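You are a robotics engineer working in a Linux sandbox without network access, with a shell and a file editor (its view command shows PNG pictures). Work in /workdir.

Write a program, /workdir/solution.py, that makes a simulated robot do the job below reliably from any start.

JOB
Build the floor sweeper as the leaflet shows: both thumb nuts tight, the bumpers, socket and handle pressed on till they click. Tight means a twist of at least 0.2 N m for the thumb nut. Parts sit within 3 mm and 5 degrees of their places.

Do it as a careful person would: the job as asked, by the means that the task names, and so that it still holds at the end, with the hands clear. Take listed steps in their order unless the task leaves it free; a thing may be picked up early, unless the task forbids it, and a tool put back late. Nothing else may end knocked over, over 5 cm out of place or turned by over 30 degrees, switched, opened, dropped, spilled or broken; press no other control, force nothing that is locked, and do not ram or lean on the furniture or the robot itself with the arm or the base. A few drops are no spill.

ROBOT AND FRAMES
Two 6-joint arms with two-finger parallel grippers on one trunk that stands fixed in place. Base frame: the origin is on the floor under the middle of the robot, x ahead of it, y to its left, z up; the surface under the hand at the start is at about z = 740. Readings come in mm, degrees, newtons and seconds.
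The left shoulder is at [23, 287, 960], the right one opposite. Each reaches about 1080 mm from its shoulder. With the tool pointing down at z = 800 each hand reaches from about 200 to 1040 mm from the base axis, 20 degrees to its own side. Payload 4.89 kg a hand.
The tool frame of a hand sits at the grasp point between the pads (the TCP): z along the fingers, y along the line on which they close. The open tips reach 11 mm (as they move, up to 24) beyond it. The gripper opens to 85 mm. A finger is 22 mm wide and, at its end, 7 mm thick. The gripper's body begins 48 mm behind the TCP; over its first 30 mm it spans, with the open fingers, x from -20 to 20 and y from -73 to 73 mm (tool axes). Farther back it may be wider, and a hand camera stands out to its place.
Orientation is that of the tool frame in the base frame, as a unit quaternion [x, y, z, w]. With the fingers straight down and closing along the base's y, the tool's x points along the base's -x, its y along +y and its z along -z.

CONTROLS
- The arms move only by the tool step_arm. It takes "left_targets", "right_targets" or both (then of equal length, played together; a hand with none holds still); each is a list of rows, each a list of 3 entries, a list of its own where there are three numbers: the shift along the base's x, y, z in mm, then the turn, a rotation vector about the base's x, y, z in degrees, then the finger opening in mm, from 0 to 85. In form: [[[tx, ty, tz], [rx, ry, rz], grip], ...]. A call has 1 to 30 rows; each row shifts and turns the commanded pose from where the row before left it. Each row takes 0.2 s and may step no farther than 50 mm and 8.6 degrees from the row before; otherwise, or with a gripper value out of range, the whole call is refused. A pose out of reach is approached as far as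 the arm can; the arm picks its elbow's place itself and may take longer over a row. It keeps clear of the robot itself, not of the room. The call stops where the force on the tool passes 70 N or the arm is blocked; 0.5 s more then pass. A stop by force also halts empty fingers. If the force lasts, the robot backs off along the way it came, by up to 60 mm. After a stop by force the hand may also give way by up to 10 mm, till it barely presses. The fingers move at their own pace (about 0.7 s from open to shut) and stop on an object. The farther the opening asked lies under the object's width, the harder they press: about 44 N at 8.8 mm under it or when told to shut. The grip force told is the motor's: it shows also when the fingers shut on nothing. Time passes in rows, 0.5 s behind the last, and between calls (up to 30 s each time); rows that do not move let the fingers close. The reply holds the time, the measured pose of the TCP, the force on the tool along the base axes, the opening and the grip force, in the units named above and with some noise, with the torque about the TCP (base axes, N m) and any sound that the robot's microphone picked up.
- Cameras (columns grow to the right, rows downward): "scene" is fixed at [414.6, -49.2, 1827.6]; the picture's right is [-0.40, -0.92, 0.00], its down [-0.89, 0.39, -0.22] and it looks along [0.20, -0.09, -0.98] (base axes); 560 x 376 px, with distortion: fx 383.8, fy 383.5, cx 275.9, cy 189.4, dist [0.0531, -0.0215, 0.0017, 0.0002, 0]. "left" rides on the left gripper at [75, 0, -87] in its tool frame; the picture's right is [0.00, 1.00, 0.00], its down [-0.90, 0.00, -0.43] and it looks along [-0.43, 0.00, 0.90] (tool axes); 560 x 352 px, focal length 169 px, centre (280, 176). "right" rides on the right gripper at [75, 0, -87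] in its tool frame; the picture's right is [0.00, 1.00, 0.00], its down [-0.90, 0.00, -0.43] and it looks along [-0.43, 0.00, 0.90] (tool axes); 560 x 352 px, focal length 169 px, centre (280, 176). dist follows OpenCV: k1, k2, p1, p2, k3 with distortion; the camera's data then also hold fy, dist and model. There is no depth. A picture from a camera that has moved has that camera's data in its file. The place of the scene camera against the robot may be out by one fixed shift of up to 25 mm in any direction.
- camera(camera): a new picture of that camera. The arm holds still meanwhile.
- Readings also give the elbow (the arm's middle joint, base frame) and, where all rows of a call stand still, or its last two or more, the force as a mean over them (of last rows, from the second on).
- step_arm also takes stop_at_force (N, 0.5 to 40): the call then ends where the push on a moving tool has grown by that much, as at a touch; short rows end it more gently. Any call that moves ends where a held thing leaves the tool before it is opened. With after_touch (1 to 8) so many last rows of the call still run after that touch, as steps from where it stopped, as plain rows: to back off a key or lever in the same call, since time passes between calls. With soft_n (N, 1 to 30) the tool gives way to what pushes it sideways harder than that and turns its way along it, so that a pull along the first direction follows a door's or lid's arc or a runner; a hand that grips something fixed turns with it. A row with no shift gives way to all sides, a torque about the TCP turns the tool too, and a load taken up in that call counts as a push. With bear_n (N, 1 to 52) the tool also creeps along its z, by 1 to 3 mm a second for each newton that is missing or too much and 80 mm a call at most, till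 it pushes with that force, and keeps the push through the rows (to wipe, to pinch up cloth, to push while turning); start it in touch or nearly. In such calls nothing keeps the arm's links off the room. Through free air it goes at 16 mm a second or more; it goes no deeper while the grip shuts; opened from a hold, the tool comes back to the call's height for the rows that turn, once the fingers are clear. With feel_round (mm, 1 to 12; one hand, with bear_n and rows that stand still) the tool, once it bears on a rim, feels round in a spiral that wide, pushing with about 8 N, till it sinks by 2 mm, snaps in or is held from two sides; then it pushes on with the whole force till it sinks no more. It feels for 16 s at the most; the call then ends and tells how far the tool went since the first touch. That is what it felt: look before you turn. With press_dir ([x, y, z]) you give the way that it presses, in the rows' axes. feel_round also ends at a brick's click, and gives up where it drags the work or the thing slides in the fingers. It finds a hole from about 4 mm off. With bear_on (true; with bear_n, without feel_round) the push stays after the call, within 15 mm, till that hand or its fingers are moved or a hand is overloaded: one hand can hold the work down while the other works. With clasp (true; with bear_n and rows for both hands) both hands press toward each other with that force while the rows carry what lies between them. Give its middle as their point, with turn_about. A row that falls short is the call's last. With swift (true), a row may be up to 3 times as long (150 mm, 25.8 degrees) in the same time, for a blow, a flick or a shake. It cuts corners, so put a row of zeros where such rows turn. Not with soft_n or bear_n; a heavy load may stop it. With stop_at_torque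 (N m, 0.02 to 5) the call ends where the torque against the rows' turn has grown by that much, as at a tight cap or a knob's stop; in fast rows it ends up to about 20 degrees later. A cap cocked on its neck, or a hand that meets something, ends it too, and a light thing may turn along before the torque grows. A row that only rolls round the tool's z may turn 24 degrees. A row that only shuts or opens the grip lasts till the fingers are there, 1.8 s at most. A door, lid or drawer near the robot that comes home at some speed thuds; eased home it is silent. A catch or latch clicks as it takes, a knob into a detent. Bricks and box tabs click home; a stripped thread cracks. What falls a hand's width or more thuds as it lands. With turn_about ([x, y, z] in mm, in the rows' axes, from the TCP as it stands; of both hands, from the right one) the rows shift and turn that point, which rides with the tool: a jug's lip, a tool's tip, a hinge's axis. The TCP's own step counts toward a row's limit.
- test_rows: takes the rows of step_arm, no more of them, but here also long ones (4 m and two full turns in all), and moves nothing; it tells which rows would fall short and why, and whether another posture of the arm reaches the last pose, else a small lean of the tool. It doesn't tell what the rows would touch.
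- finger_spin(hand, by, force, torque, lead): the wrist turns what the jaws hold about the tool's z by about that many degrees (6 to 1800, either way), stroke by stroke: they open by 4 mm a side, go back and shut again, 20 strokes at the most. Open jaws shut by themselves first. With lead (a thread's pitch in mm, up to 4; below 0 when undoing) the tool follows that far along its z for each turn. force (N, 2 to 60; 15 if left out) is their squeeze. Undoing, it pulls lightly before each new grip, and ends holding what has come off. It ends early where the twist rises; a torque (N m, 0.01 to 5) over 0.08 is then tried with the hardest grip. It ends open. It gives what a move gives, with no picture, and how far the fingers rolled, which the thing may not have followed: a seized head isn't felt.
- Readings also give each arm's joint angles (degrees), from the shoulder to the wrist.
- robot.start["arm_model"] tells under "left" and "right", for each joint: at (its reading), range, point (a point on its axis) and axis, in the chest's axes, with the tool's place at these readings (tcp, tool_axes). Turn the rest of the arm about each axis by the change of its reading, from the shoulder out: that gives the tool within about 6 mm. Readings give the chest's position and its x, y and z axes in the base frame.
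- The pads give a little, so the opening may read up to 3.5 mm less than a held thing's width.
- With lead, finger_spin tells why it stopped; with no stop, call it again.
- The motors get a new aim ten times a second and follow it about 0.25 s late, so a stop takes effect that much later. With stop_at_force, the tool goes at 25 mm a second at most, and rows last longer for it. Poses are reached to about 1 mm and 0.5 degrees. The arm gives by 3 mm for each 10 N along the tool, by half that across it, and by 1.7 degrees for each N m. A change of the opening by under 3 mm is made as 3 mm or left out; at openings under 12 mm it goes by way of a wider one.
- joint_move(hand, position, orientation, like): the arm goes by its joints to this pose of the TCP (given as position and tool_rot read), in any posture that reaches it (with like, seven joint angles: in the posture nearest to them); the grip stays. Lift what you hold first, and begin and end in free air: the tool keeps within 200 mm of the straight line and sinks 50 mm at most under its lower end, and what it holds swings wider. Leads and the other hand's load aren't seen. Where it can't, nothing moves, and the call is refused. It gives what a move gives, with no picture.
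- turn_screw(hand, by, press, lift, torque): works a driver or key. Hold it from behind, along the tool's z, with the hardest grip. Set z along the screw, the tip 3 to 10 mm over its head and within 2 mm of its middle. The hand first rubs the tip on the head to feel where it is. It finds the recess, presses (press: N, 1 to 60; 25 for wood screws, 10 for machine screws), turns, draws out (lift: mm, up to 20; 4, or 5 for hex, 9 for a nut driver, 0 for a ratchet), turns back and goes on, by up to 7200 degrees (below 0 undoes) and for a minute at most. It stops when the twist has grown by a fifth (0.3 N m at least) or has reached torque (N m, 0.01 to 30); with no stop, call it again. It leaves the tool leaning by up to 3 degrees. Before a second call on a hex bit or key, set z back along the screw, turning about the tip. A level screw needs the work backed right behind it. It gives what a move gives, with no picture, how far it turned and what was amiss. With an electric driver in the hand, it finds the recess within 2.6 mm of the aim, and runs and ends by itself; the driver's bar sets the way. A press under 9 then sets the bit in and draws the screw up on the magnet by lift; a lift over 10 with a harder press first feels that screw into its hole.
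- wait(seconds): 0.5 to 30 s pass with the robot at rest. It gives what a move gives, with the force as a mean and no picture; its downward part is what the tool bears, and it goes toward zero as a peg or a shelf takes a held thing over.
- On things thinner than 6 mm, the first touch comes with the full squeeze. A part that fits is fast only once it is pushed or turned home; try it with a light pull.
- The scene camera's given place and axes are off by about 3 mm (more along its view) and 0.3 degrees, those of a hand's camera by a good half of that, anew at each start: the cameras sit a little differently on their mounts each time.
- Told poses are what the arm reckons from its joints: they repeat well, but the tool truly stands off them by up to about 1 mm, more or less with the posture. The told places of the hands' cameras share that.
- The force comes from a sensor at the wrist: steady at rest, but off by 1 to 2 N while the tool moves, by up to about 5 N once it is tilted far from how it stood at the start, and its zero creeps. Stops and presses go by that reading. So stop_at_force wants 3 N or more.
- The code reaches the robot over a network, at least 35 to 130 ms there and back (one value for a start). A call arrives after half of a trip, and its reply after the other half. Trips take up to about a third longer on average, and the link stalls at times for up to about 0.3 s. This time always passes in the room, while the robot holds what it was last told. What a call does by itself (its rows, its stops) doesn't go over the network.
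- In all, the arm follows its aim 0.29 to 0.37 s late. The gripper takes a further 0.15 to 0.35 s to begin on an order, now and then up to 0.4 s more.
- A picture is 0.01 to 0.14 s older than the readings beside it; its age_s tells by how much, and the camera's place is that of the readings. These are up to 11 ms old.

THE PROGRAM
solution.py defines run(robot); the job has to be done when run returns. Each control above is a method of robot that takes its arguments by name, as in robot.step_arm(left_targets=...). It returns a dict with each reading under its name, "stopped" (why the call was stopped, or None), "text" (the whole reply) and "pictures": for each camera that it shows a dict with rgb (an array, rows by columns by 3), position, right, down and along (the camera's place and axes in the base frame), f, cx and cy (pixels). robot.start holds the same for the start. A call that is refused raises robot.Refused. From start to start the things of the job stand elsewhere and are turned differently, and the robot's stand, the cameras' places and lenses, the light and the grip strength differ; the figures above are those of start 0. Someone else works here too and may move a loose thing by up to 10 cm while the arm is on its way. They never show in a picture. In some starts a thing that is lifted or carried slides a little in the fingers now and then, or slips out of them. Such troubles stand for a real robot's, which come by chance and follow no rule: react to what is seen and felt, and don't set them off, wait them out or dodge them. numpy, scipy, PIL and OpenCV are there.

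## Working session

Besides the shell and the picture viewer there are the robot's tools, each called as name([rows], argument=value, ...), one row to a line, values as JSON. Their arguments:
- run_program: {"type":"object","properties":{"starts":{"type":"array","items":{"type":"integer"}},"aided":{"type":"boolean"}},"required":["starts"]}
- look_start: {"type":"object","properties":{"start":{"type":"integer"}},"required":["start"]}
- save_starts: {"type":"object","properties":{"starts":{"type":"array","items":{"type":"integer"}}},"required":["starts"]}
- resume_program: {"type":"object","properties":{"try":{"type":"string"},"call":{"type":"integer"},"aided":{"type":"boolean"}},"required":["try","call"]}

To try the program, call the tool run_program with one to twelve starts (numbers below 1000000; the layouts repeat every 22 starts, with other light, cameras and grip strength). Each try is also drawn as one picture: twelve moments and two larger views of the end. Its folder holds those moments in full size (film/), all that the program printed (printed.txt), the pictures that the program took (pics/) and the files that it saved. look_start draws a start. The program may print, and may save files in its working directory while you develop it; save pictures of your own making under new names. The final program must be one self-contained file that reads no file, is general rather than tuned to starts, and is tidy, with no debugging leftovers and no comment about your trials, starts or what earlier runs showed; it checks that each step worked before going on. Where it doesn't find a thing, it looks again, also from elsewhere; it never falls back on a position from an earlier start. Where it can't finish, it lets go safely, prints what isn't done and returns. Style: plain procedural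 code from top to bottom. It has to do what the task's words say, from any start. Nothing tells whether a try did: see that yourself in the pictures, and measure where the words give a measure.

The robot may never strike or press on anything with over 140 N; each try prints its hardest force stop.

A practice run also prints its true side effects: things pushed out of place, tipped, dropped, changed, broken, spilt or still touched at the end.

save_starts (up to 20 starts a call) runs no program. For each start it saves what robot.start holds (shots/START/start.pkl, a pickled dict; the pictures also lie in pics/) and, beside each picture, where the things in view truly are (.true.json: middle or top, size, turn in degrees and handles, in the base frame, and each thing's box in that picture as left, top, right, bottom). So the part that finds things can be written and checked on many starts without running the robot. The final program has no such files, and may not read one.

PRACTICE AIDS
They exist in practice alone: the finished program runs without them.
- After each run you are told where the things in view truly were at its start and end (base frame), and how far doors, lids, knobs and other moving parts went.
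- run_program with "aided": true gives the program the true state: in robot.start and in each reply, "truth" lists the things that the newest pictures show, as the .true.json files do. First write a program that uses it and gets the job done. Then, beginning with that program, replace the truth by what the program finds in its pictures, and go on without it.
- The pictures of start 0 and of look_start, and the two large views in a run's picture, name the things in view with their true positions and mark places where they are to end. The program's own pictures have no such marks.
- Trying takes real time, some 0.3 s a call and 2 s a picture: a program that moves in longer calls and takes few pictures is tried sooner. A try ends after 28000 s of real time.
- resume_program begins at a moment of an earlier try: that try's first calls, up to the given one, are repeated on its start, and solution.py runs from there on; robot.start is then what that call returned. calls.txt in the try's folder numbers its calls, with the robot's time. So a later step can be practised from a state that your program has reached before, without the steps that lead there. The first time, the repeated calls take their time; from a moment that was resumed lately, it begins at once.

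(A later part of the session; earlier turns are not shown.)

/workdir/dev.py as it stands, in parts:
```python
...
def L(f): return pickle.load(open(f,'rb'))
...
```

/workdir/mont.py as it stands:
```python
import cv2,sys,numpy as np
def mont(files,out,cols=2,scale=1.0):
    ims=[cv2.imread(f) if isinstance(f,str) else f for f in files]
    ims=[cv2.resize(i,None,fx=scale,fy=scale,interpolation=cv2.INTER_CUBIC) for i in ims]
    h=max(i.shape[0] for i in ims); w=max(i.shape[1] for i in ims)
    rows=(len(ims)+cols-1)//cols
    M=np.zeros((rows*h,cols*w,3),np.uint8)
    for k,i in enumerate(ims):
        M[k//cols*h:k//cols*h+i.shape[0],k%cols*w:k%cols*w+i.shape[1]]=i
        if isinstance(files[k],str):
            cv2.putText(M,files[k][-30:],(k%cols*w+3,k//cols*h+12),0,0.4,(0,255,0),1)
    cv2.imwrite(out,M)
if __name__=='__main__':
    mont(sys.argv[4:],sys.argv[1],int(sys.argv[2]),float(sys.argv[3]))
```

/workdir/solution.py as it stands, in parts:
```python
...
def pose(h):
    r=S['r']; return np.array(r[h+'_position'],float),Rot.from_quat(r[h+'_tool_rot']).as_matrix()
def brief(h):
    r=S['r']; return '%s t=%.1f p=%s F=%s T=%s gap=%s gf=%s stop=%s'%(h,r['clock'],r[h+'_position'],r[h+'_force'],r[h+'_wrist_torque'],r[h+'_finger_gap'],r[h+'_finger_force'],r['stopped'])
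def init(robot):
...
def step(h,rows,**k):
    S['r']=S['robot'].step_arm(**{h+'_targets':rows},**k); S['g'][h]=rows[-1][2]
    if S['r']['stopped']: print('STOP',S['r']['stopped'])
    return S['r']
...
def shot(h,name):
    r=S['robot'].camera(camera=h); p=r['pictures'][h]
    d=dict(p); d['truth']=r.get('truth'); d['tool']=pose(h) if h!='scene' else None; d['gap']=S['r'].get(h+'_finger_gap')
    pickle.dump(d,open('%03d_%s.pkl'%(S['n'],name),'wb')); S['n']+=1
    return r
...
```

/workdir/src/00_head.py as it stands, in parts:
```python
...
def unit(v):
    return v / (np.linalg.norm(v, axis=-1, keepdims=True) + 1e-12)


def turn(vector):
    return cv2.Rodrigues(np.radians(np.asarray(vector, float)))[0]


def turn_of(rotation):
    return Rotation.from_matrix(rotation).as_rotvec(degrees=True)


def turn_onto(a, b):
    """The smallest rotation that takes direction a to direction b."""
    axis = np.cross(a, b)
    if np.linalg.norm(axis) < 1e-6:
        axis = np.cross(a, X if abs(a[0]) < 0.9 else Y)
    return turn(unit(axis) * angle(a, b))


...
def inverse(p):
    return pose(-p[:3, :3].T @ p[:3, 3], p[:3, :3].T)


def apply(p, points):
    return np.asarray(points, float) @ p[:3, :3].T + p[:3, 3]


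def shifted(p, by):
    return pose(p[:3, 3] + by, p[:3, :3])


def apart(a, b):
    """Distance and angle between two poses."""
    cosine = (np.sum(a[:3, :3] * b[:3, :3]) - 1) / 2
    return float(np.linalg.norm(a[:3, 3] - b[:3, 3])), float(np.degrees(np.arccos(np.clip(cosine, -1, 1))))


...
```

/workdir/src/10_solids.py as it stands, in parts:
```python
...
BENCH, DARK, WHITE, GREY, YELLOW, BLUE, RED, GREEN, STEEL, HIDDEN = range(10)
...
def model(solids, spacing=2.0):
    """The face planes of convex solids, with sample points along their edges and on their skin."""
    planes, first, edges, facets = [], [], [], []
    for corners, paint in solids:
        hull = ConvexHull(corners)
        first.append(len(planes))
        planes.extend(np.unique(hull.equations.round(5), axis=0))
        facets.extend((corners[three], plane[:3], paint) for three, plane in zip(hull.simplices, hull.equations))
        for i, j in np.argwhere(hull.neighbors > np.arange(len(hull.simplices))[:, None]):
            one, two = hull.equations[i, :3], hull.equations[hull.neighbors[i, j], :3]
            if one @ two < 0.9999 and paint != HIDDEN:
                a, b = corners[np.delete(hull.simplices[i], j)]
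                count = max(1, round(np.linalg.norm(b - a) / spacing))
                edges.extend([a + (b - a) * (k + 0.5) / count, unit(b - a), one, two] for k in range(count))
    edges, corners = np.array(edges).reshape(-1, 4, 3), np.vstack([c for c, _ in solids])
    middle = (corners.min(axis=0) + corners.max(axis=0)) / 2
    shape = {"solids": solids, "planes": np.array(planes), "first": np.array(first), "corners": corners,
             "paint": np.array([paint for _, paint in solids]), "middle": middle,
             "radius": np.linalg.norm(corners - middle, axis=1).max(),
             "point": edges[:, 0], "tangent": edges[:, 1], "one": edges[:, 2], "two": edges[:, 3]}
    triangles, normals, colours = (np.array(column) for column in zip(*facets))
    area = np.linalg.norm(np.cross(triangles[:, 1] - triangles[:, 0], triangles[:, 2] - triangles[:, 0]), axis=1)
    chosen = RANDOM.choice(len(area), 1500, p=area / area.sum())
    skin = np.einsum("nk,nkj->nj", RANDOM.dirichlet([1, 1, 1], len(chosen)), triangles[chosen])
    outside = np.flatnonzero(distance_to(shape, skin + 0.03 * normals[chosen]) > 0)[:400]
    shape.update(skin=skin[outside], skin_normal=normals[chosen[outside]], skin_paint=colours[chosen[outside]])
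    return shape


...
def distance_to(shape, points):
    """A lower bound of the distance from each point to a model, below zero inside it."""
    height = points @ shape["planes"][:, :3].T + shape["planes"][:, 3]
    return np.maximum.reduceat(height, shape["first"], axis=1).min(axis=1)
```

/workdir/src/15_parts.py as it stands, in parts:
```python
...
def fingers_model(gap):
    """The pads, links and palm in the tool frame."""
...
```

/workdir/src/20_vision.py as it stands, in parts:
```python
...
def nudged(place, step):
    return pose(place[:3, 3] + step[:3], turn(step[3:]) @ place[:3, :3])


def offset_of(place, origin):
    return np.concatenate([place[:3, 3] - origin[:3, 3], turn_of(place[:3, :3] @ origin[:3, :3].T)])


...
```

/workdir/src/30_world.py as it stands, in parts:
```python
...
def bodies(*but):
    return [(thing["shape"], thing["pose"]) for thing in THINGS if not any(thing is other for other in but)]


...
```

```bash
cd /workdir && df -h . | tail -1 && cat > src/40_arms.py <<'E'
# ---------------------------------------------------------------- the arms

ROBOT = {}
ARMS = {hand: {"side": side, "held": None} for hand, side in zip(HANDS, (1, -1))}
DOWN = np.diag([-1.0, 1.0, -1.0])
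CAMERA = np.array([75.0, 0.0, -87.0])
UPPER_ARM, FOREARM, WRIST_ASIDE, WRIST_LINK, WRIST_TO_TCP = 425.0, 392.2, 134.0, 100.0, 242.1
HAND_BALLS = np.array([[84, 0, -101, 31], [50, 0, -120, 22], [0, 0, -105, 41], [0, 0, -145, 43],
                       [0, 0, -190, 45], [0, 0, -242, 50], [0, 0, -275, 48]], float)
ROLL_LIMIT = 168


def other(hand):
    return HANDS[1 - HANDS.index(hand)]


def take_readings(reply):
    for hand, arm in ARMS.items():
        arm["tool"] = pose(reply[f"{hand}_position"], Rotation.from_quat(reply[f"{hand}_tool_rot"]).as_matrix())
        arm["gap"] = float(np.clip(reply[f"{hand}_finger_gap"], 0, 85))
        arm["force"] = np.array(reply[f"{hand}_force"], float)
        if "aim" not in arm or np.any(np.greater(apart(arm["aim"], arm["tool"]), (1.3, 0.6))):
            arm["aim"] = arm["tool"]
        if arm["held"]:
            arm["held"]["pose"] = arm["tool"] @ arm["hold"]
    return reply


def wrist_axes(hand, places, alongs):
    """The wrist point, the normal of the arm's plane and the direction of the wrist link."""
    arm = ARMS[hand]
    wrist = places - WRIST_TO_TCP * alongs
    out = wrist - arm["base"]
    swing = np.arctan2(out[:, 1], out[:, 0]) + arm["side"] * np.arcsin(
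        WRIST_ASIDE / np.maximum(np.hypot(out[:, 0], out[:, 1]), WRIST_ASIDE))
    normal = np.column_stack([-np.sin(swing), np.cos(swing), np.zeros(len(swing))])
    return wrist, normal, np.cross(alongs, normal)


def roll_of(hand, tools):
    link = wrist_axes(hand, tools[:, :3, 3], tools[:, :3, 2])[2]
    return np.degrees(np.arctan2(-np.sum(link * tools[:, :3, 1], axis=1), -np.sum(link * tools[:, :3, 0], axis=1)))


def posture(hand, tools):
    """For each tool pose, how much reach the arm has to spare, and balls (x, y, z, radius) that cover it."""
    arm = ARMS[hand]
    wrist, normal, link = wrist_axes(hand, tools[:, :3, 3], tools[:, :3, 2])
    knuckle, inward = wrist - WRIST_LINK * unit(link), -arm["side"] * normal
    end = knuckle - WRIST_ASIDE * inward
    span = np.linalg.norm(end - arm["base"], axis=1, keepdims=True)
    line = (end - arm["base"]) / span
    ahead = np.minimum((span ** 2 + UPPER_ARM ** 2 - FOREARM ** 2) / (2 * span), UPPER_ARM)
    elbow = arm["base"] + ahead * line + np.sqrt(UPPER_ARM ** 2 - ahead ** 2) * np.cross(line, normal)
    centres = [tools[:, :3, :3] @ ball[:3] + tools[:, :3, 3] for ball in HAND_BALLS]
    centres += [(wrist + knuckle) / 2, knuckle, knuckle - 25 * unit(link), (knuckle + end) / 2, end - 25 * inward]
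    forearm = [end + (elbow - end) * k / 6 for k in range(7)]
    centres += forearm + [elbow + 138 * inward + (arm["base"] - elbow) * k / 5 for k in range(6)]
    radii = np.concatenate([HAND_BALLS[:, 3], [45, 50, 48, 48, 48], [55] * 7, [75] * 6])
    balls = np.dstack([np.stack(centres, axis=1), np.tile(radii, (len(tools), 1))])
    folded = np.linalg.norm(balls[:, :3, None, :3] - balls[:, None, -13:, :3], axis=3).min(axis=(1, 2)) < 115
    awkward = folded | (span[:, 0] < 230) | (np.linalg.norm(link, axis=1) < 0.35)
    awkward |= np.abs(roll_of(hand, tools)) > ROLL_LIMIT
    return np.where(awkward, -100.0, UPPER_ARM + FOREARM - 12 - span[:, 0]), balls


def between(hand, start, goal, fractions):
    """Tool poses on a straight line; the wrist rolls the way round that its range allows."""
    fractions = np.asarray(fractions, float)[:, None]
    tools = np.tile(np.eye(4), (len(fractions), 1, 1))
    tools[:, :3, 3] = start[:3, 3] + fractions * (goal[:3, 3] - start[:3, 3])
    lean = turn_of(turn_onto(start[:3, 2], goal[:3, 2]))
    tools[:, :3, 2] = Rotation.from_rotvec(fractions * lean, degrees=True).apply(start[:3, 2].copy())
    first, last = np.radians(roll_of(hand, np.array([start, goal])))
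    roll = first + fractions * (last - first)
    link = unit(wrist_axes(hand, tools[:, :3, 3], tools[:, :3, 2])[2])
    tools[:, :3, 0] = np.sin(roll) * np.cross(tools[:, :3, 2], link) - np.cos(roll) * link
    tools[:, :3, 1] = np.cross(tools[:, :3, 2], tools[:, :3, 0])
    if abs(last - first) < 1 and apart(start, goal)[1] < 30:
        turns = Rotation.from_rotvec(fractions * offset_of(goal, start)[3:], degrees=True)
        tools[:, :3, :3] = turns.as_matrix() @ start[:3, :3]
    return tools


def way_length(hand, start, goal):
    """The length of a move in mm, a degree of turn counting as 6."""
    tools = between(hand, start, goal, np.linspace(0, 1, 13))
    return 12 * max(max(far, 6 * turned) for far, turned in map(apart, tools[:-1], tools[1:]))


def room_around(points, but=()):
    """The distance of each point from the bench and all that stands on it, exact up to 90 mm."""
    flat = points.reshape(-1, 3)
    room = flat[:, 2] - ROOM["bench"]
    if ROOM["clutter"] is not None:
        cells = (flat - [*MAP_CORNER, ROOM["bench"]]) / VOXEL
        room = np.minimum(room, ndimage.map_coordinates(ROOM["clutter"], cells.T, order=1, mode="nearest"))
    for shape, place in bodies(*but, *(arm["held"] for arm in ARMS.values())):
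        local = apply(inverse(place), flat)
        beyond = np.linalg.norm(np.maximum(np.abs(local - shape["middle"]) - shape["half"], 0), axis=1)
        near = np.flatnonzero(beyond < np.minimum(room, 90))
        if len(near):
            exact = distance_to(shape, local[near])
            room[near] = np.minimum(room[near], np.where(exact > 0, np.maximum(exact, beyond[near]), exact))
    return room.reshape(points.shape[:-1])


def carried(tools, points):
    return np.einsum("nij,kj->nki", tools[:, :3, :3], points) + tools[:, None, :3, 3]


def room_between(hand, tools, gap, there, there_gap):
    """For each tool pose, the room between this arm and the other one, with its tool there."""
    balls, theirs = posture(hand, tools)[1], posture(other(hand), there[None])[1][0]
    far = np.linalg.norm(balls[:, :, None, :3] - theirs[:, :3], axis=3) - balls[:, :, None, 3] - theirs[:, 3]
    room = far.min(axis=(1, 2)) - 12
    mine, yours = fingers_model(round(gap)), fingers_model(round(there_gap))
    for k in np.flatnonzero(room < 220):
        local = inverse(there) @ tools[k]
        room[k] = min(room[k], distance_to(yours, apply(local, mine["hull"][::3])).min(),
                      np.min(distance_to(yours, apply(inverse(there), balls[k, :, :3])) - balls[k, :, 3]) - 5,
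                      np.min(distance_to(mine, apply(inverse(tools[k]), theirs[:, :3])) - theirs[:, 3]) - 5)
    return room


def clearance(hand, tools, gap, but=(), every=1, laden=False, alone=False):
    """For each tool pose, the least room round the fingers and the arm; below zero also when out of reach."""
    arm, twin = ARMS[hand], ARMS[other(hand)]
    spare, balls = posture(hand, tools)
    if spare.min() < 0:
        return np.minimum(spare, 0) - 50
    fingers = fingers_model(round(gap))
    points = np.vstack([fingers["corners"], fingers["hull"][::every]])
    if laden and arm["held"]:
        points = np.vstack([points, apply(arm["hold"], arm["held"]["shape"]["hull"][::3])])
    room = np.minimum(room_around(carried(tools, points), but).min(axis=1),
                      np.min(room_around(balls[:, :-6, :3], but) - balls[:, :-6, 3], axis=1) - 4)
    return room if alone else np.minimum(room, room_between(hand, tools, gap, twin["tool"], twin["gap"]))


def send(hand, tools, grip=None, **options):
    """Steps through tool poses, and gives the last reply."""
    arm = ARMS[hand]
    arm["grip"] = arm["grip"] if grip is None else float(np.clip(grip, 0, 85))
    for begin in range(0, len(tools), 30):
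        batch = list(tools[begin:begin + 30])
        steps = [offset_of(to, since) for since, to in zip([tools[begin - 1] if begin else arm["aim"]] + batch, batch)]
        rows = [[step[:3].tolist(), step[3:].tolist(), arm["grip"]] for step in steps]
        arm["aim"] = batch[-1]
        reply = take_readings(ROBOT["link"].step_arm(**{f"{hand}_targets": rows}, **options))
        if reply["stopped"]:
            break
    return reply


def glide(hand, goals, grip=None):
    """Moves along straight legs, easing into and out of each one."""
    tools, start = [], ARMS[hand]["aim"]
    for goal in goals:
        steps = np.linspace(0, 1, 3 + int(way_length(hand, start, goal) / 30))[1:]
        tools.extend(between(hand, start, goal, steps ** 2 * (3 - 2 * steps)))
        start = goal
    return send(hand, tools, grip)["stopped"] is None


def feel(hand, goal, force, step=5.0):
    """Moves slowly and stops at a touch; tells whether the way was free."""
    start = ARMS[hand]["aim"]
    steps = np.linspace(0, 1, 2 + int(way_length(hand, start, goal) / step))[1:]
    return send(hand, between(hand, start, goal, steps), stop_at_force=force)["stopped"] is None


def settle(hand, goal):
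    """Moves to a near pose and trims what the joints' friction leaves over."""
    arm = ARMS[hand]
    glide(hand, [goal])
    for _ in range(2):
        error = offset_of(arm["tool"], goal)
        if np.linalg.norm(error[:3]) < 0.5 and np.linalg.norm(error[3:]) < 0.25:
            break
        arm["aim"] = nudged(goal, error * (1 if np.linalg.norm(error[:3]) > 1.3 else 0.5))
        send(hand, [goal] * 2)


def set_fingers(hand, opening):
    send(hand, [ARMS[hand]["aim"]] * 3, opening)


def backed(tool, distance):
    return shifted(tool, -distance * tool[:3, 2])


def raised(hand, tool, height):
    """A pose lifted till the fingers and their load are that high, and drawn in as far as the reach demands."""
    arm = ARMS[hand]
    low = tool[2, 3] - 25
    if arm["held"]:
        low = min(low, apply(tool @ arm["hold"], arm["held"]["shape"]["corners"])[:, 2].min())
    tool = shifted(tool, Z * max(0, ROOM["bench"] + height - low))
    spare = posture(hand, tool[None])[0][0]
    return shifted(tool, unit((tool[:3, 3] - arm["base"]) * [1, 1, 0]) * min(0, 1.3 * spare - 3) * (spare != -100))


def route(hand, goal, gap):
    """Corners of a free way to a pose, as low as may be, or None."""
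    start = ARMS[hand]["aim"]
    gaps = {round(gap), round(ARMS[hand]["gap"])}
    ends = [min(clearance(hand, end[None], g, every=9, laden=True)[0] for g in gaps) for end in (start, goal)]
    heights = [0] * (apart(start, goal)[0] < 90) + [70, 110, 170, 250, 330]
    for attempt in range(150):
        height = heights[attempt] if attempt < len(heights) else RANDOM.uniform(70, 330)
        corners = [start, goal]
        if attempt >= len(heights):
            corners = [shifted(backed(end, RANDOM.uniform(0, 120)), RANDOM.normal(size=3) * [40, 40, 0]) for end in corners]
            middle = between(hand, *corners, [RANDOM.uniform(0.2, 0.8)])[0]
            corners.insert(1, shifted(middle, [RANDOM.uniform(-250, 50), RANDOM.normal() * 100, 0]))
        corners = [raised(hand, corner, height) for corner in corners] + [goal]
        wanted = max(6.0, 25 - attempt / 4)
        for a, b in zip([start] + corners, corners):
            tools = between(hand, a, b, np.linspace(0, 1, 2 + int(way_length(hand, a, b) / 18))[1:])
            need = wanted
            for end, room in zip((start, goal), ends):
                gone = np.linalg.norm(tools[:, :3, 3] - end[:3, 3], axis=1)
                need = np.minimum(need, max(room, -5) - 2 + np.maximum(0, gone - 40) / 6)
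            if any(np.any(clearance(hand, tools, g, every=9, laden=True) < need) for g in gaps):
                break
        else:
            log("route", hand, attempt, ends)
            return [b for a, b in zip([start] + corners, corners) if b is goal or max(apart(a, b)) > 0.5]
    log("NO ROUTE", hand, start[:3, 3], goal[:3, 3], ends)
    return None


def travel(hand, goal, grip=None):
    """Goes to a pose by a free way; tells whether the hand got there."""
    corners = route(hand, goal, ARMS[hand]["gap"] if grip is None else grip)
    if corners is None or not glide(hand, corners, grip):
        return False
    if apart(ARMS[hand]["tool"], goal)[0] > 1.3:
        glide(hand, [goal])
    return apart(ARMS[hand]["tool"], goal)[0] < 3


def park(hand):
    goal = pose([400, ARMS[hand]["side"] * 560, ROOM["bench"] + 300], DOWN)
    return apart(ARMS[hand]["tool"], goal)[0] < 70 or travel(hand, goal)


def snap(hand):
    picture = ROBOT["link"].camera(camera=hand)["pictures"][hand]
    return make_view(picture, hand, ARMS[hand]["tool"], ARMS[hand]["gap"])


def connect(robot):
    ROBOT["link"] = robot
    take_readings(robot.start)
    for hand, arm in ARMS.items():
        arm["base"] = np.add(robot.start["chest position"], robot.start["arm_model"][hand]["point"][0])
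        arm["grip"] = 85.0
        MOUNT[hand] = np.eye(4)


E
python3 - <<'E'
import re
p='/workdir/src/10_solids.py'; s=open(p).read()
s=s.replace('''            if one @ two < 0.9999 and paint != HIDDEN:''','''            if one @ two < 0.9999:''')
s=s.replace('''             "radius": np.linalg.norm(corners - middle, axis=1).max(),''','''             "half": corners.max(axis=0) - middle, "radius": np.linalg.norm(corners - middle, axis=1).max(),''')
s=s.replace('''skin_paint=colours[chosen[outside]])
''','''skin_paint=colours[chosen[outside]],
                 hull=np.vstack([edges[np.sum(edges[:, 2] * edges[:, 3], axis=1) < 0.9, 0], skin[outside]]))
''')
open(p,'w').write(s)
E
cat > src/50_looking.py <<'E'
# ---------------------------------------------------------------- looking

SURVEY = ((560, 420, 0), (560, 100, 0), (760, 120, 70), (800, 330, 100), (800, 480, 100))


def survey_views():
    """Pictures of the whole bench, from above everything that stands on it."""
    views, height = [], ROOM["bench"] + 360
    for hand, arm in ARMS.items():
        travel(hand, pose([*arm["tool"][:2, 3], height], arm["tool"][:3, :3]))
    for hand, arm in ARMS.items():
        park(other(hand))
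        for x, y, yaw in SURVEY:
            if travel(hand, pose([x, arm["side"] * y, height], turn(Z * arm["side"] * yaw) @ DOWN), 85):
                views.append(snap(hand))
    return views


E
cat > devhook.py <<'E'

# ================================================================ DEV
import pickle as _pk, time as _tm, traceback as _tb
np.set_printoptions(precision=2, suppress=True, linewidth=250)
_D = {"n": 0, "clock": 0, "t0": _tm.time()}
_LOG = open("log.txt", "w")
_TR = open("trace.pkl", "wb")
def _fmt(a):
    if isinstance(a, (float, np.floating)): return "%.2f" % a
    if isinstance(a, (list, tuple)): return "(" + " ".join(map(_fmt, a)) + ")"
    return str(a)
def log(*a):
    _LOG.write("[%d %.0fs] " % (_D["n"], _D["clock"]) + " ".join(map(_fmt, a)) + "\n"); _LOG.flush()
def _world():
    return [{k: v for k, v in t.items() if k not in ("shape", "views")} for t in THINGS]
def _dump(**k):
    _pk.dump(k, _TR); _TR.flush()
def _state(tag):
    _dump(what="state", tag=tag, n=_D["n"], things=_world(), mount=dict(MOUNT), cast=dict(CAST),
          room={k: (np.packbits(v), v.shape) if isinstance(v, np.ndarray) and v.dtype == bool else v for k, v in ROOM.items() if k != "clutter"},
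          arms={h: {k: v for k, v in a.items() if k != "held"} for h, a in ARMS.items()})
    log("STATE", tag)
def _restore(st):
    THINGS[:] = [dict(t, shape=SHAPES[t["kind"]]) for t in st["things"]]
    MOUNT.update(st["mount"]); CAST.update(st["cast"])
    for k, v in st["room"].items():
        ROOM[k] = np.unpackbits(v[0])[:v[1][0] * v[1][1]].reshape(v[1]) > 0 if isinstance(v, tuple) else v
    if "height" in ROOM: spread_clutter()
    for h in HANDS: ARMS[h].update(st["arms"][h])
class _Link:
    def __init__(s, r): s.r = r; s.start = r.start; s.Refused = r.Refused
    def __getattr__(s, name):
        def f(**k):
            _D["n"] += 1
            r = getattr(s.r, name)(**k)
            _D["clock"] = r.get("clock", _D["clock"]); _D["last"] = r
            if r.get("truth"): _D["truth"] = r["truth"]
            if name != "camera":
                h = k.get("hand") or ("left" if "left_targets" in k else "right")
                rows = k.get(h + "_targets", [])
                opt = {a: b for a, b in k.items() if not a.endswith("targets")}
                log("   .", name[:4], h, len(rows), rows[-1][2] if rows else "", opt or "", "p", r.get(h + "_position"), "F", r.get(h + "_force"), "T", r.get(h + "_wrist_torque"),
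                    "gap", r.get(h + "_finger_gap"), r.get(h + "_finger_force"),
                    " | ".join(l[:260] for l in r["text"].split("\n") if not l.startswith(("left", "right", "clock", "chest"))).replace("the force on the tool changed by as much as was asked; the commanded pose now lies on the row's line, as far along as", "TOUCH"))
            return r
        return f
_mv = make_view
def make_view(picture, hand, tool, gap):
    v = _mv(picture, hand, tool, gap); v["n"] = _D["n"]
    _dump(what="view", n=_D["n"], hand=hand, tool=tool, gap=gap, picture={k: x for k, x in picture.items() if k != "rgb"}, things=_world(), mount=dict(MOUNT), cast=dict(CAST), truth=_D.get("truth"))
    log("   . view", hand)
    return v
def mark(tag, views, kind, place):
    _dump(what="fit", tag=tag, n=_D["n"], views=[v["n"] for v in views], kind=kind, place=place, things=_world(), mount=dict(MOUNT))
_run = globals().get("run")
def run(robot):
    try:
        (globals().get("devrun") or _run)(_Link(robot))
    except Exception:
        log(_tb.format_exc()); print(_tb.format_exc()[-700:])
    _state("end")
    print("calls", _D["n"], "clock", _D["clock"], "real", round(_tm.time() - _D["t0"]), "cpu", round(_tm.process_time()))
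E
cat > build.py <<'E'
"""build.py final | dev [extra.py] [run_dir call]"""
import sys,glob,re,pickle,base64,zlib,ast
src=''.join(open(f).read() for f in sorted(glob.glob('/workdir/src/*.py'))).rstrip()+'\n'
def trace(d):
    f=open(d+'/trace.pkl','rb'); out=[]
    while True:
        try: out.append(pickle.load(f))
        except Exception: return out
def strip(src):
    lines=src.split('\n'); drop=set()
    for n in ast.walk(ast.parse(src)):
        if isinstance(n,ast.Expr) and isinstance(n.value,ast.Call) and getattr(n.value.func,'id','') in('log','mark','_state'):
            drop|=set(range(n.lineno-1,n.end_lineno))
    return '\n'.join(l for i,l in enumerate(lines) if i not in drop)
if __name__=='__main__':
    a=sys.argv[1:]
    if a[0]=='final': src=strip(src)
    else:
        src='import os\nos.environ["OPENBLAS_NUM_THREADS"]="1"\n'+src+open('/workdir/devhook.py').read()
        if len(a)>2:
            st=[e for e in trace(glob.glob('/workdir/runs/'+a[2]+'*')[0]) if e['what']=='state' and e['n']==int(a[3])][-1]
            src+='\nimport base64,zlib\n_ST=_pk.loads(zlib.decompress(base64.b64decode(%r)))\n'%base64.b64encode(zlib.compress(pickle.dumps(st)))
        if len(a)>1: src+='\n'+open(a[1]).read()
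    compile(src,'s','exec'); open('/workdir/solution.py','w').write(src); print(len(src.split('\n')),'lines')
E
cat > e2.py <<'E'
def devrun(robot):
    connect(robot)
    survey_views()
E
cat >> dev.py <<'E'
def mark(*a): pass
def _state(*a): pass
E
cat > t4.py <<'E'
from dev import *
class R: start=L('shots/0/start.pkl')
connect(R)
for h in HANDS:
    t=ARMS[h]['tool'][None]; print(roll_of(h,t),posture(h,t)[0],posture(h,t)[1][0,[12,18]],R.start[h+'_elbow'],R.start[h+'_joint angles'])
    g=pose([800,ARMS[h]['side']*330,1100],turn(Z*100*ARMS[h]['side'])@DOWN); t0=time.time(); print(posture(h,g[None])[0],roll_of(h,g[None]),len(route(h,g,85)),time.time()-t0, apart(between(h,t[0],g,[1])[0],g),apart(between(h,t[0],g,[0])[0],t[0]))
print(len(fingers_model(20)['hull']),{k:len(s['hull']) for k,s in SHAPES.items()})
E
python3 t4.py; python3 build.py dev e2.py
```

```text
/dev/vda        252G  1.6G   80G   2% /
[15.54] [211.96] [[ 541.25  287.07 1280.3    55.  ]
 [ 172.87  388.73 1368.52   55.  ]] [170.9, 382.0, 1368.0] [15.4, 16.1, 0.0, 86.9, 102.9, 90.0, 15.5]
route left 0 [np.float64(287.3857977466364), np.float64(349.18579774663635)]
[65.47] [96.57] 2 0.05663132667541504 (0.0, 0.00014036204928047263) (0.0, 8.103207011311657e-05)
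[9.87] [287.53] [[ 453.68 -489.43 1288.8    55.  ]
 [  79.11 -423.48 1384.55   55.  ]] [80.2, -416.0, 1385.1] [-10.0, 2.6, 0.0, 101.5, 104.1, 90.0, -9.9]
route right 0 [np.float64(295.8857977466364), np.float64(347.03188137867716)]
[65.45] [-96.59] 2 0.01618504524230957 (0.0, 0.00014036204928047263) (0.0, 8.104106518114818e-05)
2352 {'chassis': 4840, 'roller': 1246, 'wheel': 1002, 'comb': 748, 'pan': 1668, 'cover': 1316, 'nut': 664, 'bumper': 604, 'socket': 616, 'handle': 568, 'rack': 1408, 'strip': 1064}
1126 lines
```

```bash
cd /workdir && sed -i 's/end = knuckle - WRIST_ASIDE \* inward/end = knuckle - (WRIST_ASIDE - 7) * inward/; s/ROOM\["bench"\] + 300\], DOWN)/ROOM["bench"] + 350], DOWN)/; s/elbow + 138 \* inward/elbow + 131 * inward/' src/40_arms.py && python3 build.py dev e2.py
```

```text
1126 lines
```

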